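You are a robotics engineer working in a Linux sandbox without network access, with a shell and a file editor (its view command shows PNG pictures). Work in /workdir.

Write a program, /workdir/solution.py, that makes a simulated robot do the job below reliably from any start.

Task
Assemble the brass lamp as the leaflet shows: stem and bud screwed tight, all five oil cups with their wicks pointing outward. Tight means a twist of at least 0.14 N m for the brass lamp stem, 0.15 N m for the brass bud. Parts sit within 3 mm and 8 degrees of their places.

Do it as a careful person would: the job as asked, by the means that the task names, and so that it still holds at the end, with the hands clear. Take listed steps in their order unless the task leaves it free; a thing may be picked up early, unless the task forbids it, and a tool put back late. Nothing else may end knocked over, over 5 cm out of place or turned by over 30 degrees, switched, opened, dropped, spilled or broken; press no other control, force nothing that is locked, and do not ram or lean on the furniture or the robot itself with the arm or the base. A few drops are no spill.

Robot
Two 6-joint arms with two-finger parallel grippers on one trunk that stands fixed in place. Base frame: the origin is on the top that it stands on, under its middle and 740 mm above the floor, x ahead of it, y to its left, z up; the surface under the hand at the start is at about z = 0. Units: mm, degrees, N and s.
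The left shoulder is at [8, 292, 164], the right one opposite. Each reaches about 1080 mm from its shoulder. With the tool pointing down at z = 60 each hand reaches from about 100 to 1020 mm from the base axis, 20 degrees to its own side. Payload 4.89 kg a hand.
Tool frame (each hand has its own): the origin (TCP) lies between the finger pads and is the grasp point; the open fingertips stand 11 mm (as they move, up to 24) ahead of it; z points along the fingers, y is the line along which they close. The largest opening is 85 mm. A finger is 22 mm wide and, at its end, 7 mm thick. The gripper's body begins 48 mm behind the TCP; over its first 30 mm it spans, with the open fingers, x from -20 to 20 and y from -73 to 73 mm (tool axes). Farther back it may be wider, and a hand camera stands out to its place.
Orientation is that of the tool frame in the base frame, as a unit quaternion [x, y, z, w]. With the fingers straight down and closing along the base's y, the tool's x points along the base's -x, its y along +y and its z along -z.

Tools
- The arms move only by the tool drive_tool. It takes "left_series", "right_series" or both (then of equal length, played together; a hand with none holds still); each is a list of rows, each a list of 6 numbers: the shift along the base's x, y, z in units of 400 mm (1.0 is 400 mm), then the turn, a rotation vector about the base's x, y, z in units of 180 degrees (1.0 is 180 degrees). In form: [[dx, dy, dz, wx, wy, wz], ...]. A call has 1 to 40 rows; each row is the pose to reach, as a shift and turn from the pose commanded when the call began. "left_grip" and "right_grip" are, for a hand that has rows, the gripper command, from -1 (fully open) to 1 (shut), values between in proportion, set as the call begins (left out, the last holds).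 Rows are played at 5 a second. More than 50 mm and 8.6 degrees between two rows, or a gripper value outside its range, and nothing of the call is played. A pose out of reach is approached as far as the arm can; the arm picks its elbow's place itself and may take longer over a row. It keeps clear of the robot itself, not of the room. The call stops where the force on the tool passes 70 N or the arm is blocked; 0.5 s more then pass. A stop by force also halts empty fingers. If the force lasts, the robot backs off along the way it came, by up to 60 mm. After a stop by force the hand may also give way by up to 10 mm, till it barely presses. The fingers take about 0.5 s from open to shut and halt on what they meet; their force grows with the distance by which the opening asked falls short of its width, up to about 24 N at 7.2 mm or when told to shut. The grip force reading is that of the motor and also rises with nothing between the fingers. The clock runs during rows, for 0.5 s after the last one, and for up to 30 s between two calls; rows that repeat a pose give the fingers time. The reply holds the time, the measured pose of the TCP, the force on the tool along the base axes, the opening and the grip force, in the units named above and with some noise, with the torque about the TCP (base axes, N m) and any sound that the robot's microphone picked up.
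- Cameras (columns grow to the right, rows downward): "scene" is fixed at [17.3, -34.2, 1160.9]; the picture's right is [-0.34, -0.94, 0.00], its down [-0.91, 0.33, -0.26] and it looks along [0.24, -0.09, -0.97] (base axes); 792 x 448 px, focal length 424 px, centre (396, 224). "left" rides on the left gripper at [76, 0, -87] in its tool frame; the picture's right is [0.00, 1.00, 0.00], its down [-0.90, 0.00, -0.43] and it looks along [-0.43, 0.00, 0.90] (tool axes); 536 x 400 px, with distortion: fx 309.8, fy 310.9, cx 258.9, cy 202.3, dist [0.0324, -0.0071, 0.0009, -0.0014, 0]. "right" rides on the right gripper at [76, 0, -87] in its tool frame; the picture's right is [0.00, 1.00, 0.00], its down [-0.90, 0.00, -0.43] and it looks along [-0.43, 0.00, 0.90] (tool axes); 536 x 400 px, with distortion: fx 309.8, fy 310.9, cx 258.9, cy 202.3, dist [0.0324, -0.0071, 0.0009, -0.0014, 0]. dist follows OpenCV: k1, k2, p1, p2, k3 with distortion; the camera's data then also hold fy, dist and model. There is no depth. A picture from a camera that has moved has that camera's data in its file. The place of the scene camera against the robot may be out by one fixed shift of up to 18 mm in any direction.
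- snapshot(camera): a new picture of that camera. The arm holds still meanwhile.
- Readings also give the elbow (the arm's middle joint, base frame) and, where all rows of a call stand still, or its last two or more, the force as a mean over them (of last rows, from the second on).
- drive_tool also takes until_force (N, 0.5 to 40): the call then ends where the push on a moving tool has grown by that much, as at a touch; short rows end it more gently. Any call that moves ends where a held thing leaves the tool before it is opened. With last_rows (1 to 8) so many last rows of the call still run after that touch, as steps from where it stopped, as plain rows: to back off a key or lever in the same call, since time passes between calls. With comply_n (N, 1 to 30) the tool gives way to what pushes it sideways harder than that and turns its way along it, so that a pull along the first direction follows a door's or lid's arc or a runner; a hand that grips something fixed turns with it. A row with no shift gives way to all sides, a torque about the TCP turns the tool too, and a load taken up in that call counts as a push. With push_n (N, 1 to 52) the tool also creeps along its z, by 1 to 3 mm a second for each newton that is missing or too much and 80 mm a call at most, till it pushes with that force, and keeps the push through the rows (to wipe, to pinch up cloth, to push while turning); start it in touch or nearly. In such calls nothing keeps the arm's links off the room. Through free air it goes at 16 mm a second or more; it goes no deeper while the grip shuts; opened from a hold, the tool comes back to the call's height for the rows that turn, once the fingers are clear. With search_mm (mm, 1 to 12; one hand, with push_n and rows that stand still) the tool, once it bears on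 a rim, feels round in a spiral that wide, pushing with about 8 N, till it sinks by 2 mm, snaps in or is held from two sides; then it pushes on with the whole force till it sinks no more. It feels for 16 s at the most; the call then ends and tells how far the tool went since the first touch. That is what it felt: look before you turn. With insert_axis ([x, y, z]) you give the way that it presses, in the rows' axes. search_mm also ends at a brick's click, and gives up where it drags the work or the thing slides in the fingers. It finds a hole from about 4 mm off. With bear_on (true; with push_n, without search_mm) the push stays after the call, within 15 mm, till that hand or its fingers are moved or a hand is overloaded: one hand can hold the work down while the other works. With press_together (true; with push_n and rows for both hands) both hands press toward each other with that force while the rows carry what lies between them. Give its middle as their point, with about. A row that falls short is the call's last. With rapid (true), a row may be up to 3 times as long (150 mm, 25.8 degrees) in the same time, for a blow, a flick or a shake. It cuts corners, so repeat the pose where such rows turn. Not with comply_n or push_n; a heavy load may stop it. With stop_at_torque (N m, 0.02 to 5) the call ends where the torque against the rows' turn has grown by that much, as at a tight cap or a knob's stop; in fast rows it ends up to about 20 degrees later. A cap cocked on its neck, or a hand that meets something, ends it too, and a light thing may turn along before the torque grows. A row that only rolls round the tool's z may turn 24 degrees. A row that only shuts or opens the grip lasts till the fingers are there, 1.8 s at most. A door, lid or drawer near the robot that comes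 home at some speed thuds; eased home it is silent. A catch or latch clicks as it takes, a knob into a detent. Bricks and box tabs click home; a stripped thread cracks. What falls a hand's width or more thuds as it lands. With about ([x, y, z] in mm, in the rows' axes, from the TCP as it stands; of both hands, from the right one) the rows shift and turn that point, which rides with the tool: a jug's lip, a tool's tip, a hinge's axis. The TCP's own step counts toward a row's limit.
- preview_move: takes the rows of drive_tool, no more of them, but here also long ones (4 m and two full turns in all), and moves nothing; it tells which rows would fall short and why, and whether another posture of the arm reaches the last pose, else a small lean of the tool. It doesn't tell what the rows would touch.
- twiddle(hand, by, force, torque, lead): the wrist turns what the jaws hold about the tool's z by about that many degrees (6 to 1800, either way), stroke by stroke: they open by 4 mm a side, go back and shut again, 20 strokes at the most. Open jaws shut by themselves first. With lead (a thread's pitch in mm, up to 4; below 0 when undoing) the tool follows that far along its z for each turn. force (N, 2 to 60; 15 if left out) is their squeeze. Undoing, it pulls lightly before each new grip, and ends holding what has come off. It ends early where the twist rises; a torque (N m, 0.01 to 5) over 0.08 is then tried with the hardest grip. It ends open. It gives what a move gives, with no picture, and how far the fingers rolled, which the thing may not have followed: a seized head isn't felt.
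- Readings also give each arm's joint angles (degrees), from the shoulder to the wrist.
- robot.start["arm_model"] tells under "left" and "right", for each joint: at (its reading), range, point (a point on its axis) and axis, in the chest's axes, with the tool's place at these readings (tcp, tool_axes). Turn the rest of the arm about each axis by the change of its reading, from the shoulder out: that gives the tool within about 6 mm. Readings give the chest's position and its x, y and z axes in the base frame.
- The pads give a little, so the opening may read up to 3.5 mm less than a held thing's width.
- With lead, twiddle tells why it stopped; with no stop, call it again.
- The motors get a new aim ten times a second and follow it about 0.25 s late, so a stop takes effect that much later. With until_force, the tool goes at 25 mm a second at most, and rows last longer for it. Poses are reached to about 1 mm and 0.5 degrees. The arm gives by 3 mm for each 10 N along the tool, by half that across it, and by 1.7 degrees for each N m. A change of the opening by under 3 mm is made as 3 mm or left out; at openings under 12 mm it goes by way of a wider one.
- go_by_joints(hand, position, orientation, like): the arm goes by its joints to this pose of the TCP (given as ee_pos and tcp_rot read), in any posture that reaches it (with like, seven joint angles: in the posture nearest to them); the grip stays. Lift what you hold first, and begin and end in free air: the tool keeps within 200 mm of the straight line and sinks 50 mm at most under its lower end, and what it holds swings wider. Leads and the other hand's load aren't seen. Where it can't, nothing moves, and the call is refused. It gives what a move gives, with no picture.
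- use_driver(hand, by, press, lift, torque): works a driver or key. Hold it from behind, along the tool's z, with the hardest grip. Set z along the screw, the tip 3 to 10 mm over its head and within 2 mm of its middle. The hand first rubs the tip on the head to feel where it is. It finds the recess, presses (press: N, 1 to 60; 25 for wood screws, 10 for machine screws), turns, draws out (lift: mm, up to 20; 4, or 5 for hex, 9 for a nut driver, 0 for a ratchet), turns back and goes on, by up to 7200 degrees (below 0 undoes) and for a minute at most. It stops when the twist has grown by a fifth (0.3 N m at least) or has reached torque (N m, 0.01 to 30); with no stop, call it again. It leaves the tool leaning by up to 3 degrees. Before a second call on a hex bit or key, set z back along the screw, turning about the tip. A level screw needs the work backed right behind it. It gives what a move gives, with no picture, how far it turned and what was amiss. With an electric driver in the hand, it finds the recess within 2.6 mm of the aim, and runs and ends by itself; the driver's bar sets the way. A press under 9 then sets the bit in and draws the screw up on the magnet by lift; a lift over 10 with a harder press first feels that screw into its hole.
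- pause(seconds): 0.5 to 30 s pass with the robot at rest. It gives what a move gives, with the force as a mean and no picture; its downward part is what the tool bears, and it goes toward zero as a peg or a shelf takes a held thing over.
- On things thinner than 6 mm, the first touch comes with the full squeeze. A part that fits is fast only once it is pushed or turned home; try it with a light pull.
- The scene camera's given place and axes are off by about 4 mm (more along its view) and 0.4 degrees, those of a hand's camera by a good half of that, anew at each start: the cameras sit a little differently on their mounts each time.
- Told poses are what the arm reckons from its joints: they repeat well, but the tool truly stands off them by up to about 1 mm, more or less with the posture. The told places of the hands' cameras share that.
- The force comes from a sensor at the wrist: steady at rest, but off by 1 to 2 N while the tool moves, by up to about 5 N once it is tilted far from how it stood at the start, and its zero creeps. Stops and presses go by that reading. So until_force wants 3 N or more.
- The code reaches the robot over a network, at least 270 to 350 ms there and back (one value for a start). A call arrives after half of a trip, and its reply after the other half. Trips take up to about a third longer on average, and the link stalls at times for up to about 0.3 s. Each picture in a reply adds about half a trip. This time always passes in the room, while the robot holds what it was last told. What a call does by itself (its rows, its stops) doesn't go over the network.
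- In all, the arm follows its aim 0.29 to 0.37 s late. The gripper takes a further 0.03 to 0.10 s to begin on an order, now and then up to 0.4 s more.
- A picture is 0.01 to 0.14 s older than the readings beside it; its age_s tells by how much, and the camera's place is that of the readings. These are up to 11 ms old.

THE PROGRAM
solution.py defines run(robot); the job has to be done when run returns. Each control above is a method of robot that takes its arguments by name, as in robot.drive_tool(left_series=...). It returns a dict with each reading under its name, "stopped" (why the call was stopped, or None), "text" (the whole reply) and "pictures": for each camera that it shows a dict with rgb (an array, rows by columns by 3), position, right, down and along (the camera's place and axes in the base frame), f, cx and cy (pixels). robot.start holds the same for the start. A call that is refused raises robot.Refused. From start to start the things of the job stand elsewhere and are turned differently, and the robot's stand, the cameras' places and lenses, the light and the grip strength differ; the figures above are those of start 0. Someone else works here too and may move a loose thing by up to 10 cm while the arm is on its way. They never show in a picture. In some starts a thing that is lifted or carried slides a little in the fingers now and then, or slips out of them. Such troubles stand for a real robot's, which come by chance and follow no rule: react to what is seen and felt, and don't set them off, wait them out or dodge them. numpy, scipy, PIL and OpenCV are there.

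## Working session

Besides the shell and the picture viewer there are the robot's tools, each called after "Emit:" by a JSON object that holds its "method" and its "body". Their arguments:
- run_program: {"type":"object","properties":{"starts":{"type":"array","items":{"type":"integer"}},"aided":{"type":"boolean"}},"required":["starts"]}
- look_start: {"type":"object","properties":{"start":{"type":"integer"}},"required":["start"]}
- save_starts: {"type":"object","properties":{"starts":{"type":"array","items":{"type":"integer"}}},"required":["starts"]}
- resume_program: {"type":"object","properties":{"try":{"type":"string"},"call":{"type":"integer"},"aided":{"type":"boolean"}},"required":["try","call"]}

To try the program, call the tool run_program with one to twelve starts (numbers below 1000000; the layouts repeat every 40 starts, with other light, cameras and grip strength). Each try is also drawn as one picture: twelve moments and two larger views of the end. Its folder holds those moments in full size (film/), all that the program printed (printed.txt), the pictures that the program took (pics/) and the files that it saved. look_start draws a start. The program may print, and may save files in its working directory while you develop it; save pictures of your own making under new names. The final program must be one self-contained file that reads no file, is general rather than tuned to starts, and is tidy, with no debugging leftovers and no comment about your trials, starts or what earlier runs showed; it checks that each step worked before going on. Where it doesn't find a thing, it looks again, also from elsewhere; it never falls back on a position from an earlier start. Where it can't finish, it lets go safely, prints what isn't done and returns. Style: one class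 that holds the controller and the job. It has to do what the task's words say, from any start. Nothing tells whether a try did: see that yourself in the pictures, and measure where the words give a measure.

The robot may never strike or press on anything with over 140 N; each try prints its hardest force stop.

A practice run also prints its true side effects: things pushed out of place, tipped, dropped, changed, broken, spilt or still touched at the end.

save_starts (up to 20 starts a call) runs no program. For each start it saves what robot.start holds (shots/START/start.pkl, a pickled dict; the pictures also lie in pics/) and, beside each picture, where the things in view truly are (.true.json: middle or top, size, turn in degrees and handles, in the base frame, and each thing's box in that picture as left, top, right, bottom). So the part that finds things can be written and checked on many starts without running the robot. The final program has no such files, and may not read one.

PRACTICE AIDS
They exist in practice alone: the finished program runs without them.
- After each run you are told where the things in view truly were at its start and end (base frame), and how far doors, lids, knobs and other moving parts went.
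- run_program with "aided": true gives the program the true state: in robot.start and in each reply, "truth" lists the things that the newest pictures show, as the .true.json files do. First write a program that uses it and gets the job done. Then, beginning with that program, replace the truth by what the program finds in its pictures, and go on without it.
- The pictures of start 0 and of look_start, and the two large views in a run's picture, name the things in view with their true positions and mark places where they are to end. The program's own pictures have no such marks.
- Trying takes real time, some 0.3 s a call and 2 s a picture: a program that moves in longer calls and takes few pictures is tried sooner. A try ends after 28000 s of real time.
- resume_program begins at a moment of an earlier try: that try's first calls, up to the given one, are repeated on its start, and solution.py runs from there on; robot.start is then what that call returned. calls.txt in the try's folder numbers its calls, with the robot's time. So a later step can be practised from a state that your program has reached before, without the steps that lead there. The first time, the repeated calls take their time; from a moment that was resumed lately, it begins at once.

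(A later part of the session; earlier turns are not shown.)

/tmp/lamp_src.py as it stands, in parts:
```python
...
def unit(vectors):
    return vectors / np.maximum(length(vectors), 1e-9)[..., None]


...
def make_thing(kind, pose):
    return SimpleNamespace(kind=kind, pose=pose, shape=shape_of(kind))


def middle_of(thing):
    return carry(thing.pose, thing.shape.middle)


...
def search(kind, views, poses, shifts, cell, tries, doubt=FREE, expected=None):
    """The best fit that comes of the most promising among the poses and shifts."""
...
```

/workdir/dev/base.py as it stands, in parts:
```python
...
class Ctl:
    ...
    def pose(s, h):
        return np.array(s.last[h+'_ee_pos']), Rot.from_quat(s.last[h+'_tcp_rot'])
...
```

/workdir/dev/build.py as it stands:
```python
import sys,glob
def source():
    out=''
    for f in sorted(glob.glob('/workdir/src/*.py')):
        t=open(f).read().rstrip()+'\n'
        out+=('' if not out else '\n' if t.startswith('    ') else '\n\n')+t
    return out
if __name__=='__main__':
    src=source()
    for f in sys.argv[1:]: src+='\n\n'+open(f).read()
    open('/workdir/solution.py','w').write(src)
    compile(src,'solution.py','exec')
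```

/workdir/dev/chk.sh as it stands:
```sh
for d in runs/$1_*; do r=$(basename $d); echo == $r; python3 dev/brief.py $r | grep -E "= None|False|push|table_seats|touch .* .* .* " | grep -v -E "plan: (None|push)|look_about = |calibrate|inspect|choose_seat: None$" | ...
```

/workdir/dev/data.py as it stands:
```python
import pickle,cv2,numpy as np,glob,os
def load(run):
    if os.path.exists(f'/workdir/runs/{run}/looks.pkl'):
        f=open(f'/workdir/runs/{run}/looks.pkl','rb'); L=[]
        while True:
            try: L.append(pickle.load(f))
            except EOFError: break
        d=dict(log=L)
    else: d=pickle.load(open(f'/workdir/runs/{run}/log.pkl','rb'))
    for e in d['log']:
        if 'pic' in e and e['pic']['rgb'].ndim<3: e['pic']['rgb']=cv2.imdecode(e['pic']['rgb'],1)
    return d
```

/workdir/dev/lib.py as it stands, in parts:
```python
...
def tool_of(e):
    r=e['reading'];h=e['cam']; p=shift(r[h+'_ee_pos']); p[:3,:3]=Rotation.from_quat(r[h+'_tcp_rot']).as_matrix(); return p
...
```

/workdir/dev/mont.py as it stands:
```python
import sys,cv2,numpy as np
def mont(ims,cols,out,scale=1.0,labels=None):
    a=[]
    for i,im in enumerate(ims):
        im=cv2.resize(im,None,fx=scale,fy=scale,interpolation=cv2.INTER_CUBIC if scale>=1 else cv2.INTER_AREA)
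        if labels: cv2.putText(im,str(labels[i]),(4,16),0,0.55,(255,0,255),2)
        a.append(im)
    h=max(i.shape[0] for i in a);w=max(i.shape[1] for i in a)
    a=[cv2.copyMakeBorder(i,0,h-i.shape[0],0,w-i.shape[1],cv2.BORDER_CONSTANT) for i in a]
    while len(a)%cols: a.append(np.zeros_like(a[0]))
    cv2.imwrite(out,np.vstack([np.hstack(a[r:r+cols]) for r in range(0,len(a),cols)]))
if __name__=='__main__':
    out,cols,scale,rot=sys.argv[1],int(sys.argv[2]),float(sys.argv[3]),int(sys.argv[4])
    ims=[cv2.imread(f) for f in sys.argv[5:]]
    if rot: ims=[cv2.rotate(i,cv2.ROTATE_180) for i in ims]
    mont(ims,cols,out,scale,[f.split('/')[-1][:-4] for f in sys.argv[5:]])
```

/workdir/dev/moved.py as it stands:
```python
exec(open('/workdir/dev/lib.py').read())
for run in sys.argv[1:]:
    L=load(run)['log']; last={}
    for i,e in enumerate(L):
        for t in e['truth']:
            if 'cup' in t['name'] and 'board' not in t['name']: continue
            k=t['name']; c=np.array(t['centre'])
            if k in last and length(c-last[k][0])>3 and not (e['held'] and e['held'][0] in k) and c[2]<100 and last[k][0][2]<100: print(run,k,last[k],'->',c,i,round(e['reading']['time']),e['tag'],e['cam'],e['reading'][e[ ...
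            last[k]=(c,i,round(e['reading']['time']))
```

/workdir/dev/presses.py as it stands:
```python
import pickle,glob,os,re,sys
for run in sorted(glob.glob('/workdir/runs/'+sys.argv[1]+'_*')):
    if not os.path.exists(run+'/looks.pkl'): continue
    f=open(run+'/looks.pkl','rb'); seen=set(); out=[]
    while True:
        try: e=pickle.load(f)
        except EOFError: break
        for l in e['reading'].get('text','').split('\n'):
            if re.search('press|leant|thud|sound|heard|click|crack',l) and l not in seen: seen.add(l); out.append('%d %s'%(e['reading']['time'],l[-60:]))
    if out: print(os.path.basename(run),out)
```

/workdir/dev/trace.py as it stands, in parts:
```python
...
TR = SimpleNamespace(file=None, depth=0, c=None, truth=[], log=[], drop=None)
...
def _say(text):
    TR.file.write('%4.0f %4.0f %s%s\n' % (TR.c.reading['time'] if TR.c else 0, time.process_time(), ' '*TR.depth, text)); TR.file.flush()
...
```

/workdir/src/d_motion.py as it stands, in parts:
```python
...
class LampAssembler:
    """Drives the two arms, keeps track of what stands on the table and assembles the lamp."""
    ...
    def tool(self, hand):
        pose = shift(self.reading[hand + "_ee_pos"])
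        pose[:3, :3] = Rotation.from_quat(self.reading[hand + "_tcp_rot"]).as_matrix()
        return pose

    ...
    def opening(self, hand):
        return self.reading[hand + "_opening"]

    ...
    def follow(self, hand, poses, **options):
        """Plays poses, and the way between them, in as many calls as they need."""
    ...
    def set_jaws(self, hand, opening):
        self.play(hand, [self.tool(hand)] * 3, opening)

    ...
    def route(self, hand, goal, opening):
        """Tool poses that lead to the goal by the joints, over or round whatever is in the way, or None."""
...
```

Emit:
{"method": "run_program", "body": {"starts": [72,73,74,75,76,77,79], "aided": true}}

```text
start 72: the program ran to its end; ended at 1166 s after 362 calls; force stops 0; side effects: none; picture: runs/031_start72/film.png
truly, at the start (base frame, mm): brass lamp foot middle [292.0, 87.0, 24.0], turned -92.0 degrees; five-armed brass bracket middle [368.0, 372.0, 33.0], turned -91.0 degrees; brass oil cup middle [357.0, -73.0, 9.0], turned 142.0 degrees; brass oil cup middle [325.0, -195.0, 24.0], turned -90.0 degrees; brass oil cup middle [92.0, 73.0, 15.0], turned 142.0 degrees; brass oil cup middle [496.0, -246.0, 9.0], turned 43.0 degrees; brass lamp stem middle [243.0, 303.0, 80.0], turned -91.0 degrees; brass bud middle [244.0, 413.0, 42.0], turned -91.0 degrees; brass lamp leaflet middle [597.0, 61.0, 133.0], turned -93.0 degrees; oil cup board middle [330.0, -215.0, 10.0], turned -90.0 degrees
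truly, at the end (base frame, mm): brass lamp foot middle [291.0, 85.0, 24.0], turned -98.0 degrees; five-armed brass bracket middle [285.0, 85.0, 134.0], turned -88.0 degrees; brass oil cup middle [348.0, 130.0, 145.0], turned 128.0 degrees; brass oil cup middle [351.0, 45.0, 145.0], turned 56.0 degrees; brass oil cup middle [218.0, 84.0, 145.0], turned -89.0 degrees; brass oil cup middle [267.0, 154.0, 145.0], turned -160.0 degrees; brass oil cup middle [270.0, 16.0, 145.0], turned -16.0 degrees; brass lamp stem middle [291.0, 85.0, 96.0], turned -92.0 degrees; brass bud middle [291.0, 85.0, 169.0], turned -166.0 degrees
The lamp is assembled.
cpu 123 s, 548 MB, 109 looks

start 73: the program ran to its end; ended at 1263 s after 373 calls; force stops 0; side effects: none; picture: runs/031_start73/film.png
truly, at the start (base frame, mm): brass lamp foot middle [324.0, -19.0, 24.0], turned -101.0 degrees; five-armed brass bracket middle [349.0, 233.0, 33.0], turned -101.0 degrees; brass oil cup middle [162.0, -97.0, 15.0], turned -88.0 degrees; brass oil cup middle [423.0, -159.0, 15.0], turned -124.0 degrees; brass oil cup middle [325.0, -295.0, 24.0], turned -90.0 degrees; brass oil cup middle [493.0, -291.0, 14.0], turned -136.0 degrees; brass oil cup middle [303.0, -147.0, 15.0], turned 86.0 degrees; brass lamp stem middle [214.0, 188.0, 80.0], turned -101.0 degrees; brass bud middle [235.0, 296.0, 42.0], turned -101.0 degrees; brass lamp leaflet middle [610.0, -19.0, 133.0], turned -91.0 degrees; oil cup board middle [330.0, -315.0, 10.0], turned -90.0 degrees; stem board middle [310.0, 240.0, 16.0], turned -101.0 degrees
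truly, at the end (base frame, mm): brass lamp foot middle [323.0, -17.0, 24.0], turned -104.0 degrees; five-armed brass bracket middle [321.0, -12.0, 134.0], turned -162.0 degrees; brass oil cup middle [300.0, -86.0, 145.0], turned -19.0 degrees; brass oil cup middle [300.0, 51.0, 145.0], turned -158.0 degrees; brass oil cup middle [250.0, -18.0, 145.0], turned -91.0 degrees; brass oil cup middle [380.0, -60.0, 145.0], turned 55.0 degrees; brass oil cup middle [381.0, 24.0, 145.0], turned 124.0 degrees; brass lamp stem middle [323.0, -17.0, 96.0], turned -104.0 degrees; brass bud middle [323.0, -17.0, 169.0], turned 147.0 degrees
The lamp is assembled.
cpu 125 s, 555 MB, 114 looks

start 74: the program ran to its end; ended at 1438 s after 479 calls; force stops 0; side effects: none; picture: runs/031_start74/film.png
truly, at the start (base frame, mm): brass lamp foot middle [274.0, -61.0, 24.0], turned -71.0 degrees; five-armed brass bracket middle [336.0, 268.0, 33.0], turned -84.0 degrees; brass oil cup middle [410.0, -148.0, 15.0], turned 91.0 degrees; brass oil cup middle [598.0, -291.0, 15.0], turned -25.0 degrees; brass oil cup middle [316.0, -310.0, 24.0], turned -90.0 degrees; brass oil cup middle [401.0, -360.0, 24.0], turned -90.0 degrees; brass lamp stem middle [219.0, 186.0, 80.0], turned -84.0 degrees; brass bud middle [208.0, 296.0, 42.0], turned -84.0 degrees; brass lamp leaflet middle [591.0, -4.0, 133.0], turned -94.0 degrees; oil cup board middle [320.0, -330.0, 10.0], turned -90.0 degrees
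truly, at the end (base frame, mm): brass lamp foot middle [273.0, -58.0, 24.0], turned -71.0 degrees; five-armed brass bracket middle [272.0, -52.0, 134.0], turned -164.0 degrees; brass oil cup middle [330.0, -102.0, 145.0], turned 51.0 degrees; brass oil cup middle [333.0, -18.0, 145.0], turned 124.0 degrees; brass oil cup middle [253.0, 12.0, 145.0], turned -162.0 degrees; brass oil cup middle [201.0, -55.0, 145.0], turned -92.0 degrees; brass oil cup middle [248.0, -127.0, 145.0], turned -20.0 degrees; brass lamp stem middle [273.0, -58.0, 96.0], turned -106.0 degrees; brass bud middle [273.0, -58.0, 169.0], turned 66.0 degrees
The lamp is assembled.
cpu 130 s, 550 MB, 113 looks

start 75: the program ran to its end; ended at 1048 s after 315 calls; force stops 0; side effects: none; picture: runs/031_start75/film.png
truly, at the start (base frame, mm): brass lamp foot middle [267.0, -9.0, 24.0], turned -63.0 degrees; five-armed brass bracket middle [357.0, 279.0, 33.0], turned -80.0 degrees; brass oil cup middle [247.0, -161.0, 15.0], turned 172.0 degrees; brass oil cup middle [436.0, -110.0, 15.0], turned -155.0 degrees; brass oil cup middle [326.0, -295.0, 24.0], turned -90.0 degrees; brass oil cup middle [122.0, -197.0, 15.0], turned -117.0 degrees; brass oil cup middle [494.0, -385.0, 14.0], turned -137.0 degrees; brass lamp stem middle [248.0, 188.0, 80.0], turned -80.0 degrees; brass bud middle [228.0, 296.0, 42.0], turned -80.0 degrees; brass lamp leaflet middle [597.0, -42.0, 133.0], turned -89.0 degrees; oil cup board middle [330.0, -315.0, 10.0], turned -90.0 degrees
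truly, at the end (base frame, mm): brass lamp foot middle [266.0, -6.0, 24.0], turned -78.0 degrees; five-armed brass bracket middle [263.0, -1.0, 134.0], turned -155.0 degrees; brass oil cup middle [251.0, -78.0, 145.0], turned -11.0 degrees; brass oil cup middle [194.0, -15.0, 145.0], turned -84.0 degrees; brass oil cup middle [329.0, -41.0, 145.0], turned 61.0 degrees; brass oil cup middle [319.0, 43.0, 145.0], turned 134.0 degrees; brass oil cup middle [235.0, 59.0, 145.0], turned -156.0 degrees; brass lamp stem middle [266.0, -6.0, 96.0], turned -128.0 degrees; brass bud middle [266.0, -6.0, 169.0], turned 132.0 degrees
The lamp is assembled.
cpu 104 s, 547 MB, 99 looks

start 76: the program ran to its end; ended at 1064 s after 323 calls; force stops 0; side effects: none; picture: runs/031_start76/film.png
truly, at the start (base frame, mm): brass lamp foot middle [278.0, -95.0, 24.0], turned -88.0 degrees; five-armed brass bracket middle [340.0, 166.0, 33.0], turned -99.0 degrees; brass oil cup middle [414.0, -176.0, 15.0], turned -142.0 degrees; brass oil cup middle [503.0, -388.0, 11.0], turned 173.0 degrees; brass oil cup middle [330.0, -407.0, 24.0], turned -89.0 degrees; brass oil cup middle [157.0, -205.0, 15.0], turned 18.0 degrees; brass oil cup middle [377.0, -289.0, 9.0], turned -85.0 degrees; brass bud middle [224.0, 224.0, 42.0], turned -99.0 degrees; brass lamp leaflet middle [596.0, -132.0, 133.0], turned -89.0 degrees; oil cup board middle [334.0, -427.0, 10.0], turned -89.0 degrees; stem board middle [302.0, 172.0, 16.0], turned -99.0 degrees
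truly, at the end (base frame, mm): brass lamp foot middle [279.0, -92.0, 24.0], turned -94.0 degrees; five-armed brass bracket middle [277.0, -86.0, 134.0], turned -162.0 degrees; brass oil cup middle [256.0, -23.0, 145.0], turned -161.0 degrees; brass oil cup middle [338.0, -48.0, 145.0], turned 126.0 degrees; brass oil cup middle [338.0, -135.0, 145.0], turned 54.0 degrees; brass oil cup middle [257.0, -161.0, 145.0], turned -18.0 degrees; brass oil cup middle [206.0, -92.0, 145.0], turned -90.0 degrees; brass lamp stem middle [279.0, -92.0, 96.0], turned -107.0 degrees; brass bud middle [279.0, -92.0, 169.0], turned -153.0 degrees
The lamp is assembled.
cpu 103 s, 549 MB, 97 looks

start 77: the program ran to its end; ended at 1262 s after 405 calls; force stops 0; side effects: none; picture: runs/031_start77/film.png
truly, at the start (base frame, mm): brass lamp foot middle [321.0, 59.0, 24.0], turned -94.0 degrees; five-armed brass bracket middle [345.0, 395.0, 33.0], turned -78.0 degrees; brass oil cup middle [407.0, -75.0, 9.0], turned 101.0 degrees; brass oil cup middle [325.0, -195.0, 24.0], turned -90.0 degrees; brass oil cup middle [90.0, -23.0, 15.0], turned 112.0 degrees; brass oil cup middle [491.0, -252.0, 15.0], turned -60.0 degrees; brass lamp stem middle [238.0, 301.0, 80.0], turned -78.0 degrees; brass bud middle [215.0, 409.0, 42.0], turned -78.0 degrees; brass lamp leaflet middle [599.0, 81.0, 133.0], turned -87.0 degrees; oil cup board middle [330.0, -215.0, 10.0], turned -90.0 degrees; stem board middle [307.0, 387.0, 16.0], turned -78.0 degrees
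truly, at the end (base frame, mm): brass lamp foot middle [320.0, 61.0, 24.0], turned -103.0 degrees; five-armed brass bracket middle [318.0, 67.0, 134.0], turned -163.0 degrees; brass oil cup middle [380.0, 103.0, 145.0], turned 125.0 degrees; brass oil cup middle [296.0, -7.0, 145.0], turned -19.0 degrees; brass oil cup middle [247.0, 63.0, 145.0], turned -91.0 degrees; brass oil cup middle [300.0, 131.0, 145.0], turned -164.0 degrees; brass oil cup middle [378.0, 17.0, 145.0], turned 54.0 degrees; brass lamp stem middle [320.0, 61.0, 96.0], turned -114.0 degrees; brass bud middle [320.0, 61.0, 169.0], turned 163.0 degrees
The lamp is assembled.
cpu 129 s, 543 MB, 118 looks

start 79: the program ran to its end; ended at 1125 s after 335 calls; force stops 0; side effects: none; picture: runs/031_start79/film.png
truly, at the start (base frame, mm): brass lamp foot middle [308.0, -70.0, 24.0], turned -99.0 degrees; five-armed brass bracket middle [345.0, 195.0, 33.0], turned -82.0 degrees; brass oil cup middle [115.0, -200.0, 15.0], turned -134.0 degrees; brass oil cup middle [488.0, -457.0, 9.0], turned 0.0 degrees; brass oil cup middle [326.0, -345.0, 24.0], turned -90.0 degrees; brass oil cup middle [460.0, -173.0, 15.0], turned -151.0 degrees; brass oil cup middle [490.0, -367.0, 9.0], turned 27.0 degrees; brass lamp stem middle [232.0, 108.0, 80.0], turned -82.0 degrees; brass bud middle [217.0, 217.0, 42.0], turned -82.0 degrees; brass lamp leaflet middle [613.0, -56.0, 133.0], turned -89.0 degrees; oil cup board middle [330.0, -365.0, 10.0], turned -90.0 degrees; stem board middle [307.0, 189.0, 16.0], turned -82.0 degrees
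truly, at the end (base frame, mm): brass lamp foot middle [307.0, -69.0, 24.0], turned -107.0 degrees; five-armed brass bracket middle [302.0, -68.0, 134.0], turned -92.0 degrees; brass oil cup middle [369.0, -28.0, 145.0], turned 124.0 degrees; brass oil cup middle [235.0, -66.0, 145.0], turned -92.0 degrees; brass oil cup middle [282.0, -136.0, 145.0], turned -21.0 degrees; brass oil cup middle [288.0, 2.0, 145.0], turned -164.0 degrees; brass oil cup middle [365.0, -114.0, 145.0], turned 51.0 degrees; brass lamp stem middle [307.0, -69.0, 96.0], turned -93.0 degrees; brass bud middle [307.0, -69.0, 169.0], turned -149.0 degrees
The lamp is assembled.
cpu 117 s, 550 MB, 105 looks
```

```bash
cd /workdir; bash dev/chk.sh 031 30
```

```text
== 031_start72
131 examine = None
471 examine = None
546 insert = True  touch 189.0 188.8 189.0 189.1 184.6
709 > push cup[346.6 -81.9 1.8] L47.5 Y73.1 <truth [357.0, -73.0, 9.0] tilt 47>
756 push = True
905 insert = True  touch 177.1 177.1 177.1 177.0 176.9 177.1 ..10
== 031_start73
707 reach_for = False
707 pick = False
718 examine = None
781 play (right, [10]) = False | [426.4, -162.0, 96.2] F [0.6, 0.1, -0.8] op 0.0 e tool; the commanded pose is now the measured on
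781 pick = False
790 examine = None
882 plan: plan(right sw0 cost 152 pitch 150 w42 op58 table_seats)
1140 track_held = False
1143 track_held = False
1146 track_held = False
1146 put_on_lamp = False
== 031_start74
397 insert = True  touch 181.3 182.2 182.4 175.1 159.1
519 insert = False  touch 189.3 189.3 189.3 189.2 189.2 189.6 ..16
584 insert = True  touch 189.5 189.2 189.3 189.3 189.3 189.3 ..15
887 insert = True  touch 178.8 178.9 177.4 178.7 178.8 179.0 ..10
933 > push cup[165.9 -296.7 1.2] L47.8 Y-153.5 <truth [158.0, -310.0, 9.0] tilt 47>
975 push = True
1051 > push cup[136.7 -275.6 1.6] L47.2 Y-107.9 <truth [143.0, -287.0, 10.0] tilt 47>
1113 push = True
1224 insert = True  touch 181.4 181.0 181.2 181.3 181.3 181.2 ..15
== 031_start75
638 pick = False
645 examine = None
738 plan: plan(right sw0 cost 138 pitch 150 w42 op58 table_seats)
== 031_start76
394 insert = True  touch 181.1 181.2 182.1 181.2 157.8
756 plan: plan(right sw0 cost 31 pitch 45 w42 op58 table_seats)
924 > push cup[492.8 -394.4 2.2] L47.6 Y92.1 <truth [503.0, -388.0, 11.0] tilt 47>
972 push = True
== 031_start77
179 insert = True  touch 125.5 125.7 125.5 125.8 125.7 125.6 ..7
443 play (left, [32]) = False | [309.1, 294.4, 248.7] F [-1.3, 0.4, 0.6] op 0.0 e tool; the commanded pose is now the measured one
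443 travel (left, pose[313.4 64.9 204.7] tilt 30) = False | [309.1, 294.4, 248.7] F [-1.3, 0.4, 0.6] op 0.0 e tool; the commanded 
450 examine = None
774 track_held = False
928 insert = True  touch 177.5 179.3 168.4 168.3 168.5
1010 play (left, [13]) = False | [195.9, -155.5, 247.2] F [1.0, 0.7, 0.5] op 0.0 e tool; the commanded pose is now the measured on
1010 travel (left, pose[296.8 -0.2 242.5] tilt 15) = False | [195.9, -155.5, 247.2] F [1.0, 0.7, 0.5] op 0.0 e tool; the commanded
1010 travel (left, pose[409.5 285.8 612.7] tilt 0) = False | [195.9, -155.5, 247.2] F [1.0, 0.7, 0.5] op 0.0 e tool; the commanded
1036 examine = None
1083 play (right, [10]) = False | [117.5, -189.2, 68.6] F [0.5, 0.2, -0.6] op 0.0 e tool; the commanded pose is now the measured o
1083 pick = False
1093 examine = None
1136 play (right, [10]) = False | [96.3, -185.7, 62.9] F [0.4, 0.0, -0.8] op 0.0 e tool; the commanded pose is now the measured on
1136 pick = False
1218 insert = True  touch 181.2 182.0 180.4 180.5 181.8 180.4 ..8
== 031_start79
874 plan: plan(right sw0 cost 50 pitch 45 w42 op58 table_seats)
945 pick = False
951 examine = None
983 > push cup[264.1 -212.8 1.5] L47.5 Y173.8 <truth [252.0, -219.0, 9.0] tilt 47>
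1035 push = True
031_start72 n3 t691 2,-,- | n4 t702 2,0,0 | end (2, 0, 1)
031_start73 n4 t627 0,0,0 | end (0, 0, 0)
031_start74 n3 t734 -2,-,- | n4 t745 -2,0,0 | end (-2, 0, 0)
031_start75 n4 t614 -1,0,0 | end (-1, 0, 0)
031_start76 n4 t615 1,0,0 | end (1, 0, -1)
031_start77 n4 t671 -1,0,0 | end (-1, 0, 0)
031_start79 n3 t583 -2,-,- | n4 t593 -2,0,0 | end (-2, 0, 0)
031_start77 brass bud (array([230., 392.,  99.]), 36, 438) -> [341. 292.  33.] 37 444 look_round left [310.6, 304.1, 319.9]
```

```bash
cd /workdir; python3 dev/brief.py 031_start72 100 200 | cut -c1-160;python3 dev/brief.py 031_start72 440 530 | cut -c1-160; echo; python3 dev/brief.py 031_start73 680 800 | cut -c1-160;  python3 dev/brief.py 031_start73 1090 1230 | cut -c1-160; echo; python3 dev/brief.py 031_start75 615 745 | cut -c1-160; echo; python3 dev/brief.py 031_start77 960 1060 | cut -c1-160;  awk '$1>=1008 && $1<=1022' runs/031_start77/trace.txt | cut -c1-170; echo; python3 dev/brief.py 031_start79 870 985 | cut -c1-160
```

```text
131 examine = None
131 > look_about [113. 62.8 35.6]
148 look_about = None
448 insert = True  touch 158.2
459 examine = bracket[291.3 86.1 121.2] L0.0 Y35.9 <err [-0.1 1.1 0.2] -0>
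459 misfit: socket 0 aside 0.5 above -0.1 turned 0.1
471 examine = None
471 > look_about [236.5 289.6 34.8]
490 look_about = None
501 examine = bud[244.5 412.1 20.4] L0.0 Y0.1 <err [0.5 -0.9 0.4]>
501 plan: plan(left sw0 cost 5 pitch -15 w26 op44 lamp_seats)

691 examine = cup[377.8 22.1 129.8] L0.0 Y33.1 <err [0.6 0.5 -0.2] 0>
691 misfit: socket 0 aside 0.8 above -0.3 turned 2.4
702 examine = cup[166.9 -96.1 -0.1] L0.0 Y-178.4 <err [0.4 0.8 -0.1] -0>
702 plan: plan(left sw0 cost 7 pitch 15 w42 op58 lamp_seats)
707 reach_for = False
707 pick = False
718 examine = None
718 > look_about [166.9 -96.1 24.2]
739 look_about = None
756 examine = cup[426.9 -162.2 0.5] L0.0 Y146.0 <err [0.2 -0.7 0.5] -0>
756 plan: plan(right sw0 cost 5 pitch 0 w42 op58 lamp_seats)
781 play (right, [10]) = False | [426.4, -162.0, 96.2] F [0.6, 0.1, -0.8] op 0.0 e tool; the commanded pose is now the measured on
781 pick = False
790 examine = None
790 > look_about [426.5 -162.1 40. ]
1092 examine = cup[301.5 46.1 130.3] L0.0 Y111.3 <err [-0.2 -0.7 0.3] -1>
1092 misfit: socket 1 aside 0.3 above 0.1 turned 3.8
1105 examine = cup[483.5 -295.1 1.8] L47.7 Y114.0 <truth [493.0, -291.0, 14.0] tilt 47>
1105 plan: plan(left sw0 cost 40 pitch 45 w42 op58 lamp_seats)
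1140 track_held = False
1140 sight_seat: None
1143 track_held = False
1143 sight_seat: None
1146 track_held = False
1146 sight_seat: None
1146 put_on_lamp = False
1172 examine = cup[160.1 46.8 1.1] L47.1 Y8.6 <truth [172.0, 51.0, 9.0] tilt 47>  touch 36.9
1172 plan: plan(left sw0 cost 17 pitch -30 w42 op58 lamp_seats)
1216 insert = True  touch 179.5 180.4 170.8
1228 examine = cup[376.9 -57.2 130.1] L0.0 Y-35.5 <err [0.6 0.2 0.1] -0>
1228 misfit: socket 4 aside 0.7 above 0.4 turned 1.1
1228 > inspect

621 examine = cup[247. -164.7 -0.1] L0.0 Y82.0 <err [0.6 0.8 -0.1] 0>
621 plan: plan(left sw0 cost 8 pitch 0 w42 op58 lamp_seats)
638 pick = False
645 examine = None
645 > look_about [247. -164.7 24.2]
668 look_about = None
682 examine = cup[438.5 -114.2 0.1] L0.0 Y114.7 <err [0.6 -0.1 0.1] -0>
682 plan: plan(right sw0 cost 2 pitch 0 w42 op58 lamp_seats)
716 insert = True  touch 163.3
729 examine = cup[198. -14.4 130.4] L0.0 Y-173.6 <err [-0.5 0.1 0.4] 0>
729 misfit: socket 2 aside 0.5 above 0.5 turned 0.7
738 examine = cup[332.2 -131.6 28.5] L179.3 Y139.3 <truth [329.0, -129.0, 15.0] tilt 180>
738 plan: None
738 plan: plan(right sw0 cost 138 pitch 150 w42 op58 table_seats)

975 examine = cup[58.7 -266. -0.4] L0.0 Y-158.0 <err [0.6 -0.7 -0.4] -0>
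975 plan: plan(left sw1 cost 44 pitch -15 w42 op58 lamp_seats)
1010 play (left, [13]) = False | [195.9, -155.5, 247.2] F [1.0, 0.7, 0.5] op 0.0 e tool; the commanded pose is now the measured on
1010 travel (left, pose[296.8 -0.2 242.5] tilt 15) = False | [195.9, -155.5, 247.2] F [1.0, 0.7, 0.5] op 0.0 e tool; the commanded
1010 choose_seat: None
1010 travel (left, pose[409.5 285.8 612.7] tilt 0) = False | [195.9, -155.5, 247.2] F [1.0, 0.7, 0.5] op 0.0 e tool; the commanded
1036 examine = None
1036 > look_about [196.4 -158.2 78.1]
1054 look_about = None
1010   99    play (left, [13]) = False | [195.9, -155.5, 247.2] F [1.0, 0.7, 0.5] op 0.0 e tool; the commanded pose is now the measured one heard: thud
1010   99    travel (left, pose[296.8  -0.2 242.5] tilt 15) = False | [195.9, -155.5, 247.2] F [1.0, 0.7, 0.5] op 0.0 e tool; the commanded pose is now the measured one h
1010   99    choose_seat () = None
1010   99   put_on_lamp = True
1010   99  bring = True
1010   99  > find cup
1010   99   > examine cup[ 196.4 -158.1  215.3] lean 0.3 yaw -136.8 <err [133.2  98.2 154.3] 21>
1010  103    route (left, pose[409.5 285.8 612.7] tilt 0, 0) = None
1010  103    travel (left, pose[409.5 285.8 612.7] tilt 0) = False | [195.9, -155.5, 247.2] F [1.0, 0.7, 0.5] op 0.0 e tool; the commanded pose is now the measured one he

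874 examine = cup[484.9 -444.4 2.4] L47.5 Y-110.1 <truth [488.0, -457.0, 9.0] tilt 47>
874 plan: None
874 plan: plan(right sw0 cost 50 pitch 45 w42 op58 table_seats)
926 examine = cup[170.5 -151.2 -0.1] L0.0 Y-89.2 <err [0.6 -0.7 -0.1] -0>  touch 38.5
926 plan: plan(right sw0 cost 1 pitch 0 w42 op58 lamp_seats)
945 pick = False
951 examine = None
951 > look_about [170.5 -151.2 24.2]
969 look_about = None
983 examine = cup[264.1 -212.8 1.5] L47.5 Y173.8 <truth [252.0, -219.0, 9.0] tilt 47>
983 plan: None
983 plan: None
983 > push cup[264.1 -212.8 1.5] L47.5 Y173.8 <truth [252.0, -219.0, 9.0] tilt 47>
983 plan: push(right sw0 cost 47 move [-15. 56. 0.])
983 plan: None
983 plan: push(right sw0 cost 46 move [-41. 41. 0.])
983 plan: push(right sw0 cost 43 move [45.9 26.5 0. ])
983 plan: push(right sw0 cost 37 move [-50.2 29. 0. ])
983 plan: None
983 plan: None
983 plan: None
```

```bash
cd /workdir; cat > dev/inserts.py <<'E'
exec(open('/workdir/dev/lib.py').read())
import re,collections
out=collections.defaultdict(list)
for run in sorted(glob.glob('/workdir/runs/'+sys.argv[1]+'_*')):
    run=os.path.basename(run)
    if not os.path.exists('/workdir/runs/'+run+'/looks.pkl'): continue
    lines=open('/workdir/runs/'+run+'/trace.txt').read().split('\n'); L=load(run)['log']; look=None; slid=False
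    for n,l in enumerate(lines):
        if 'look #' in l: look=int(re.search(r'#(\d+)',l).group(1))
        if '> pick' in l: slid=False
        if re.search(r'track \(\) = (cup|bud|stem|bracket)',l): slid=True
        m=re.search(r'> insert (\w+), pose(\[.*?\])',l)
        if m:
            goal=np.array([float(x) for x in m.group(2)[1:-1].split()]); pts=[]; k=n+1
            while 'insert = ' not in lines[k]:
                mm=re.search(r'\| (\[.*?\])',lines[k])
                if mm: pts.append(eval(mm.group(1)))
                k+=1
            e=L[look]; T=tool_of(e); h=make_thing(e['held'][0],T@e['held'][1]); cam=(T@e['mount'])[:3,3]
            s=unit(middle_of(h)-cam); f=unit(s*(1,1,0)); r=np.cross(Z,f); ok='True' in lines[k]
            if pts:
                d=np.array(pts[-1])-goal
                out[h.kind].append((run,int(l[:4]),e['cam'],len(pts),ok,slid,round(np.degrees(np.arccos(-s[2]))),round(d@f,1),round(d@r,1),round(pts[0][2]-goal[2],1)))
for k,v in out.items():
    n=np.array([x[3] for x in v]); g=[x for x in v if x[4] and not x[5]]
    print(k,len(v),'first try %d, <=3: %d, failed %d'%((n==1).sum(),(n<=3).sum(),sum(not x[4] for x in v)),'mean along/across',np.mean([x[7:9] for x in g],0))
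    for x in v:
        if x[3]>=5 or not x[4]: print('   ',*x)
E
python3 dev/inserts.py "0[23][0179]"
```

```text
stem 34 first try 29, <=3: 32, failed 0 mean along/across [-0.19 -0.04]
    031_start77 153 left 7 True True 21 0.9 -0.4 11.6
bracket 34 first try 15, <=3: 26, failed 0 mean along/across [ 0.51 -0.03]
    027_start41 375 left 8 True False 35 0.5 1.1 23.5
    030_start66 380 left 5 True False 35 0.0 -1.7 23.3
    030_start67 380 left 5 True False 35 2.2 0.3 22.7
    030_start71 377 left 9 True True 34 1.1 -1.2 23.3
    031_start74 373 left 5 True False 34 1.4 1.1 23.2
    031_start76 370 left 5 True False 35 1.3 -1.6 23.2
bud 35 first try 16, <=3: 26, failed 1 mean along/across [0.19 0.18]
    020_start8 436 left 5 True True 22 1.1 -1.3 9.1
    027_start44 450 right 7 True True 53 -1.3 -0.5 11.0
    029_start59 634 left 6 True True 51 0.3 1.1 10.5
    030_start63 516 left 6 True False 81 0.8 -0.3 10.6
    030_start67 472 right 5 True False 53 -1.5 -0.1 9.4
    031_start72 528 left 5 True True 51 1.0 -0.7 10.2
    031_start74 460 left 16 False True 50 0.8 1.7 9.1
    031_start74 528 left 15 True True 51 2.6 0.5 9.4
cup 177 first try 118, <=3: 153, failed 6 mean along/across [ 0.1  -0.06]
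    020_start24 807 right 5 True True 34 1.1 0.4 9.4
    020_start28 922 left 12 True False 64 0.4 -2.3 10.7
    020_start8 740 left 6 True True 36 -1.6 -0.2 10.5
    027_start41 814 left 5 True False 36 0.2 1.5 10.9
    027_start50 715 left 1 False True 33 0.6 0.1 14.5
    027_start50 729 left 1 False True 33 0.6 -0.1 14.6
    027_start50 743 left 1 False True 33 -0.4 -0.3 14.7
    029_start59 868 left 5 True True 37 1.9 0.6 9.8
    030_start63 944 right 18 False True 62 1.3 -2.2 8.0
    030_start63 1026 right 18 False True 62 1.7 -2.1 8.3
    030_start63 1107 right 17 False True 62 0.7 -2.5 8.2
    030_start65 807 left 7 True False 64 1.8 -0.2 10.5
    030_start66 806 right 8 True True 38 -1.1 0.9 10.9
    030_start67 694 right 5 True False 36 0.1 -1.7 8.6
    030_start67 846 right 7 True False 22 -0.3 -1.5 8.5
    030_start69 761 right 5 True True 34 0.9 -1.1 9.9
    030_start71 804 left 9 True False 35 0.9 1.8 9.9
    031_start72 863 left 10 True True 64 3.2 0.6 9.5
    031_start74 848 left 10 True True 35 1.9 0.6 10.8
    031_start74 1167 left 15 True True 62 3.8 1.9 10.7
    031_start77 908 left 5 True False 7 -0.5 -1.2 11.6
    031_start77 1187 right 8 True False 6 0.8 1.0 10.3
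```

```bash
cd /workdir; cat > dev/sabotage.py <<'E'
_travel = LampAssembler.travel
def _travel2(c, hand, goal, opening=None):
    if TR.drop is None:
        TR.rng = np.random.default_rng(int(abs(c.lamp.pose[0, 3] * 10))) if c.lamp else None
        TR.drop = ['stem', 'bracket', 'bud', 'cup', 'cup'] if c.lamp else None
    held = c.arms[hand].held
    if held and held.kind in TR.drop and (held.kind != 'cup' or len(c.lamp.kind) >= 6):
        TR.drop.remove(held.kind)
        poses = c.route(hand, goal, c.opening(hand))
        if poses:
            c.follow(hand, poses[:int(TR.rng.uniform(0, 1.25) * len(poses))])
            _say('SABOTAGE drop %s = False at %s' % (held.kind, (c.tool(hand) @ held.pose)[:3, 3]))
            c.set_jaws(hand, c.opening(hand) + 8); c.set_jaws(hand, 0)
            return False
    return _travel(c, hand, goal, opening)
LampAssembler.travel = _travel2
E
python3 dev/build.py dev/trace.py dev/sabotage.py
```

```text
(no output)
```

Emit:
{"method": "run_program", "body": {"starts": [80,83,85,92,96,99,110], "aided": true}}

```text
start 80: the program ran to its end; ended at 1461 s after 456 calls; force stops 1, the hardest at 70 N; side effects: samai arms was dropped, not set down; samai stem was dropped, not set down; samai cup was dropped, not set down; samai cup was dropped, not set down; picture: runs/032_start80/film.png
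truly, at the start (base frame, mm): brass lamp foot middle [279.0, 54.0, 24.0], turned -79.0 degrees; five-armed brass bracket middle [335.0, 307.0, 33.0], turned -91.0 degrees; brass oil cup middle [531.0, -295.0, 15.0], turned 151.0 degrees; brass oil cup middle [326.0, -245.0, 24.0], turned -90.0 degrees; brass oil cup middle [374.0, -83.0, 15.0], turned 168.0 degrees; brass oil cup middle [44.0, -282.0, 15.0], turned 40.0 degrees; brass lamp stem middle [210.0, 239.0, 80.0], turned -91.0 degrees; brass bud middle [212.0, 349.0, 42.0], turned -91.0 degrees; brass lamp leaflet middle [595.0, 1.0, 133.0], turned -93.0 degrees; oil cup board middle [330.0, -265.0, 10.0], turned -90.0 degrees; stem board middle [296.0, 307.0, 16.0], turned -91.0 degrees
truly, at the end (base frame, mm): brass lamp foot middle [287.0, 68.0, 24.0], turned -89.0 degrees; five-armed brass bracket middle [286.0, 74.0, 134.0], turned -172.0 degrees; brass oil cup middle [338.0, 16.0, 145.0], turned 42.0 degrees; brass oil cup middle [352.0, 100.0, 145.0], turned 117.0 degrees; brass oil cup middle [215.0, 81.0, 145.0], turned -100.0 degrees; brass oil cup middle [276.0, 140.0, 145.0], turned -172.0 degrees; brass oil cup middle [253.0, 4.0, 145.0], turned -29.0 degrees; brass lamp stem middle [287.0, 68.0, 96.0], turned 65.0 degrees; brass bud middle [287.0, 68.0, 169.0], turned -120.0 degrees
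The lamp is assembled.
cpu 153 s, 545 MB, 138 looks

start 83: the program ran to its end; ended at 1362 s after 426 calls; force stops 0; side effects: samai bud was dropped, not set down; samai cup was dropped, not set down; samai arms was dropped, not set down; samai cup was dropped, not set down; picture: runs/032_start83/film.png
truly, at the start (base frame, mm): brass lamp foot middle [283.0, -47.0, 24.0], turned -82.0 degrees; five-armed brass bracket middle [351.0, 222.0, 33.0], turned -99.0 degrees; brass oil cup middle [96.0, -185.0, 15.0], turned 38.0 degrees; brass oil cup middle [168.0, -257.0, 15.0], turned -179.0 degrees; brass oil cup middle [326.0, -295.0, 24.0], turned -90.0 degrees; brass oil cup middle [601.0, -343.0, 15.0], turned 135.0 degrees; brass oil cup middle [421.0, -149.0, 15.0], turned -58.0 degrees; brass lamp stem middle [218.0, 172.0, 80.0], turned -99.0 degrees; brass bud middle [235.0, 281.0, 42.0], turned -99.0 degrees; brass lamp leaflet middle [587.0, -39.0, 133.0], turned -90.0 degrees; oil cup board middle [330.0, -315.0, 10.0], turned -90.0 degrees; stem board middle [313.0, 228.0, 16.0], turned -99.0 degrees
truly, at the end (base frame, mm): brass lamp foot middle [310.0, -32.0, 24.0], turned -86.0 degrees; five-armed brass bracket middle [309.0, -25.0, 134.0], turned -163.0 degrees; brass oil cup middle [369.0, -75.0, 145.0], turned 53.0 degrees; brass oil cup middle [369.0, 11.0, 145.0], turned 123.0 degrees; brass oil cup middle [288.0, 38.0, 145.0], turned -162.0 degrees; brass oil cup middle [287.0, -100.0, 145.0], turned -19.0 degrees; brass lamp stem middle [310.0, -32.0, 96.0], turned -113.0 degrees; brass bud middle [310.0, -32.0, 169.0], turned -152.0 degrees
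truly, parts that move: brown carton front bottom flap turns from 90 (shut) to 0 (open) degrees: 0 at the start, 0 to 0 on the way, 0 at the end; brown carton left bottom flap turns from 90 (shut) to 0 (open) degrees: 0 at the start, 0 to 0 on the way, 0 at the end; brown carton left wall turns from 90 (shut) to 0 (open) degrees: 2 at the start, 2 to 2 on the way, 2 at the end; brown carton left top flap turns from 90 (shut) to 0 (open) degrees: 0 at the start, 0 to 0 on the way, 0 at the end
The lamp is assembled.
cpu 148 s, 558 MB, 137 looks

start 85: the program ran to its end; ended at 1466 s after 479 calls; force stops 0; side effects: samai cup was dropped, not set down; samai bud was dropped, not set down; samai arms was dropped, not set down; picture: runs/032_start85/film.png
truly, at the start (base frame, mm): brass lamp foot middle [339.0, 54.0, 24.0], turned -80.0 degrees; five-armed brass bracket middle [334.0, 359.0, 33.0], turned -94.0 degrees; brass oil cup middle [240.0, -145.0, 24.0], turned -90.0 degrees; brass oil cup middle [325.0, -195.0, 24.0], turned -90.0 degrees; brass oil cup middle [486.0, -288.0, 9.0], turned 127.0 degrees; brass lamp stem middle [205.0, 297.0, 80.0], turned -94.0 degrees; brass bud middle [213.0, 407.0, 42.0], turned -94.0 degrees; brass lamp leaflet middle [599.0, 43.0, 133.0], turned -89.0 degrees; oil cup board middle [330.0, -215.0, 10.0], turned -90.0 degrees; stem board middle [295.0, 361.0, 16.0], turned -94.0 degrees
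truly, at the end (base frame, mm): brass lamp foot middle [300.0, 68.0, 24.0], turned -81.0 degrees; five-armed brass bracket middle [298.0, 73.0, 134.0], turned -164.0 degrees; brass oil cup middle [227.0, 70.0, 145.0], turned -92.0 degrees; brass oil cup middle [356.0, 22.0, 145.0], turned 52.0 degrees; brass oil cup middle [360.0, 108.0, 145.0], turned 122.0 degrees; brass oil cup middle [279.0, 136.0, 145.0], turned -164.0 degrees; brass oil cup middle [275.0, -1.0, 145.0], turned -20.0 degrees; brass lamp stem middle [300.0, 68.0, 96.0], turned -104.0 degrees; brass bud middle [300.0, 68.0, 169.0], turned -79.0 degrees
The lamp is assembled.
cpu 143 s, 540 MB, 161 looks

start 92: the program ran to its end; ended at 1343 s after 452 calls; force stops 0; side effects: samai bud was dropped, not set down; samai cup was dropped, not set down; samai arms was dropped, not set down; samai cup was dropped, not set down; picture: runs/032_start92/film.png
truly, at the start (base frame, mm): brass lamp foot middle [335.0, 1.0, 24.0], turned -109.0 degrees; five-armed brass bracket middle [344.0, 287.0, 33.0], turned -81.0 degrees; brass oil cup middle [146.0, 66.0, 15.0], turned -91.0 degrees; brass oil cup middle [298.0, -322.0, 24.0], turned -80.0 degrees; brass oil cup middle [341.0, -182.0, 12.0], turned -62.0 degrees; brass oil cup middle [269.0, -207.0, 15.0], turned -7.0 degrees; brass lamp stem middle [233.0, 197.0, 80.0], turned -81.0 degrees; brass bud middle [215.0, 306.0, 42.0], turned -81.0 degrees; brass lamp leaflet middle [585.0, 0.0, 133.0], turned -89.0 degrees; oil cup board middle [306.0, -341.0, 10.0], turned -80.0 degrees; stem board middle [306.0, 280.0, 16.0], turned -81.0 degrees
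truly, at the end (base frame, mm): brass lamp foot middle [335.0, 3.0, 24.0], turned -113.0 degrees; five-armed brass bracket middle [340.0, 6.0, 134.0], turned 125.0 degrees; brass oil cup middle [314.0, 72.0, 145.0], turned -163.0 degrees; brass oil cup middle [312.0, -65.0, 145.0], turned -19.0 degrees; brass oil cup middle [394.0, -41.0, 145.0], turned 55.0 degrees; brass oil cup middle [262.0, 4.0, 145.0], turned -92.0 degrees; brass oil cup middle [395.0, 45.0, 145.0], turned 126.0 degrees; brass lamp stem middle [335.0, 3.0, 96.0], turned 91.0 degrees; brass bud middle [335.0, 3.0, 169.0], turned 136.0 degrees
The lamp is assembled.
cpu 124 s, 546 MB, 136 looks

start 96: the program ran to its end; ended at 1273 s after 387 calls; force stops 0; side effects: none; picture: runs/032_start96/film.png
truly, at the start (base frame, mm): brass lamp foot middle [292.0, 49.0, 24.0], turned -79.0 degrees; five-armed brass bracket middle [339.0, 349.0, 33.0], turned -78.0 degrees; brass oil cup middle [58.0, -130.0, 15.0], turned -28.0 degrees; brass oil cup middle [232.0, -128.0, 15.0], turned -12.0 degrees; brass oil cup middle [326.0, -245.0, 24.0], turned -90.0 degrees; brass oil cup middle [420.0, -84.0, 15.0], turned -1.0 degrees; brass oil cup middle [497.0, -363.0, 9.0], turned 35.0 degrees; brass lamp stem middle [231.0, 255.0, 80.0], turned -78.0 degrees; brass bud middle [209.0, 363.0, 42.0], turned -78.0 degrees; brass lamp leaflet middle [601.0, 58.0, 133.0], turned -88.0 degrees; stem board middle [300.0, 341.0, 16.0], turned -78.0 degrees; oil cup board middle [330.0, -265.0, 10.0], turned -90.0 degrees
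truly, at the end (base frame, mm): brass lamp foot middle [291.0, 50.0, 24.0], turned -95.0 degrees; five-armed brass bracket middle [289.0, 55.0, 134.0], turned -162.0 degrees; brass oil cup middle [58.0, -130.0, 15.0], turned -28.0 degrees; brass oil cup middle [232.0, -128.0, 15.0], turned -12.0 degrees; brass oil cup middle [326.0, -245.0, 24.0], turned -90.0 degrees; brass oil cup middle [420.0, -84.0, 15.0], turned -1.0 degrees; brass oil cup middle [497.0, -363.0, 9.0], turned 35.0 degrees; brass lamp stem middle [291.0, 50.0, 96.0], turned -101.0 degrees; brass bud middle [278.0, 185.0, 12.0], turned -74.0 degrees
Not done; still to go on the lamp: bud, cup, cup, cup, cup, cup
cpu 208 s, 322 MB, 135 looks

start 99: the program ran to its end; ended at 1638 s after 533 calls; force stops 0; side effects: samai arms was dropped, not set down; samai cup was dropped, not set down; samai bud was dropped, not set down; samai cup was dropped, not set down; picture: runs/032_start99/film.png
truly, at the start (base frame, mm): brass lamp foot middle [289.0, 205.0, 24.0], turned -91.0 degrees; five-armed brass bracket middle [357.0, 477.0, 33.0], turned -92.0 degrees; brass oil cup middle [325.0, 36.0, 15.0], turned -52.0 degrees; brass oil cup middle [105.0, -165.0, 15.0], turned -170.0 degrees; brass oil cup middle [325.0, -95.0, 24.0], turned -90.0 degrees; brass oil cup middle [522.0, -105.0, 15.0], turned 41.0 degrees; brass oil cup middle [84.0, 120.0, 15.0], turned 138.0 degrees; brass lamp stem middle [230.0, 412.0, 80.0], turned -92.0 degrees; brass bud middle [234.0, 522.0, 42.0], turned -92.0 degrees; brass lamp leaflet middle [598.0, 181.0, 133.0], turned -90.0 degrees; stem board middle [318.0, 479.0, 16.0], turned -92.0 degrees; oil cup board middle [330.0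, -115.0, 10.0], turned -90.0 degrees
truly, at the end (base frame, mm): brass lamp foot middle [288.0, 203.0, 24.0], turned -93.0 degrees; five-armed brass bracket middle [286.0, 210.0, 134.0], turned -164.0 degrees; brass oil cup middle [215.0, 207.0, 145.0], turned -92.0 degrees; brass oil cup middle [345.0, 159.0, 145.0], turned 51.0 degrees; brass oil cup middle [348.0, 244.0, 145.0], turned 123.0 degrees; brass oil cup middle [262.0, 136.0, 145.0], turned -21.0 degrees; brass oil cup middle [269.0, 274.0, 145.0], turned -165.0 degrees; brass lamp stem middle [288.0, 203.0, 96.0], turned -46.0 degrees; brass bud middle [288.0, 203.0, 169.0], turned 179.0 degrees
The lamp is assembled.
cpu 190 s, 550 MB, 168 looks

start 110: the program ran to its end; ended at 1484 s after 477 calls; force stops 0; side effects: none; picture: runs/032_start110/film.png
truly, at the start (base frame, mm): brass lamp foot middle [307.0, 76.0, 24.0], turned -120.0 degrees; five-armed brass bracket middle [339.0, 398.0, 33.0], turned -82.0 degrees; brass oil cup middle [169.0, -118.0, 12.0], turned 19.0 degrees; brass oil cup middle [389.0, -62.0, 11.0], turned 102.0 degrees; brass oil cup middle [328.0, -185.0, 24.0], turned -89.0 degrees; brass oil cup middle [148.0, -14.0, 15.0], turned -145.0 degrees; brass oil cup middle [171.0, -205.0, 15.0], turned 92.0 degrees; brass lamp stem middle [225.0, 312.0, 80.0], turned -82.0 degrees; brass bud middle [210.0, 421.0, 42.0], turned -82.0 degrees; brass lamp leaflet middle [600.0, 51.0, 133.0], turned -92.0 degrees; oil cup board middle [333.0, -205.0, 10.0], turned -89.0 degrees; stem board middle [300.0, 393.0, 16.0], turned -82.0 degrees
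truly, at the end (base frame, mm): brass lamp foot middle [306.0, 79.0, 24.0], turned -124.0 degrees; five-armed brass bracket middle [304.0, 85.0, 134.0], turned -162.0 degrees; brass oil cup middle [233.0, 80.0, 145.0], turned -90.0 degrees; brass oil cup middle [365.0, 122.0, 145.0], turned 126.0 degrees; brass oil cup middle [284.0, 11.0, 145.0], turned -17.0 degrees; brass oil cup middle [283.0, 149.0, 145.0], turned -161.0 degrees; brass oil cup middle [364.0, 37.0, 145.0], turned 54.0 degrees; brass lamp stem middle [306.0, 79.0, 96.0], turned 36.0 degrees; brass bud middle [306.0, 79.0, 169.0], turned -159.0 degrees
The lamp is assembled.
cpu 137 s, 519 MB, 159 looks
```

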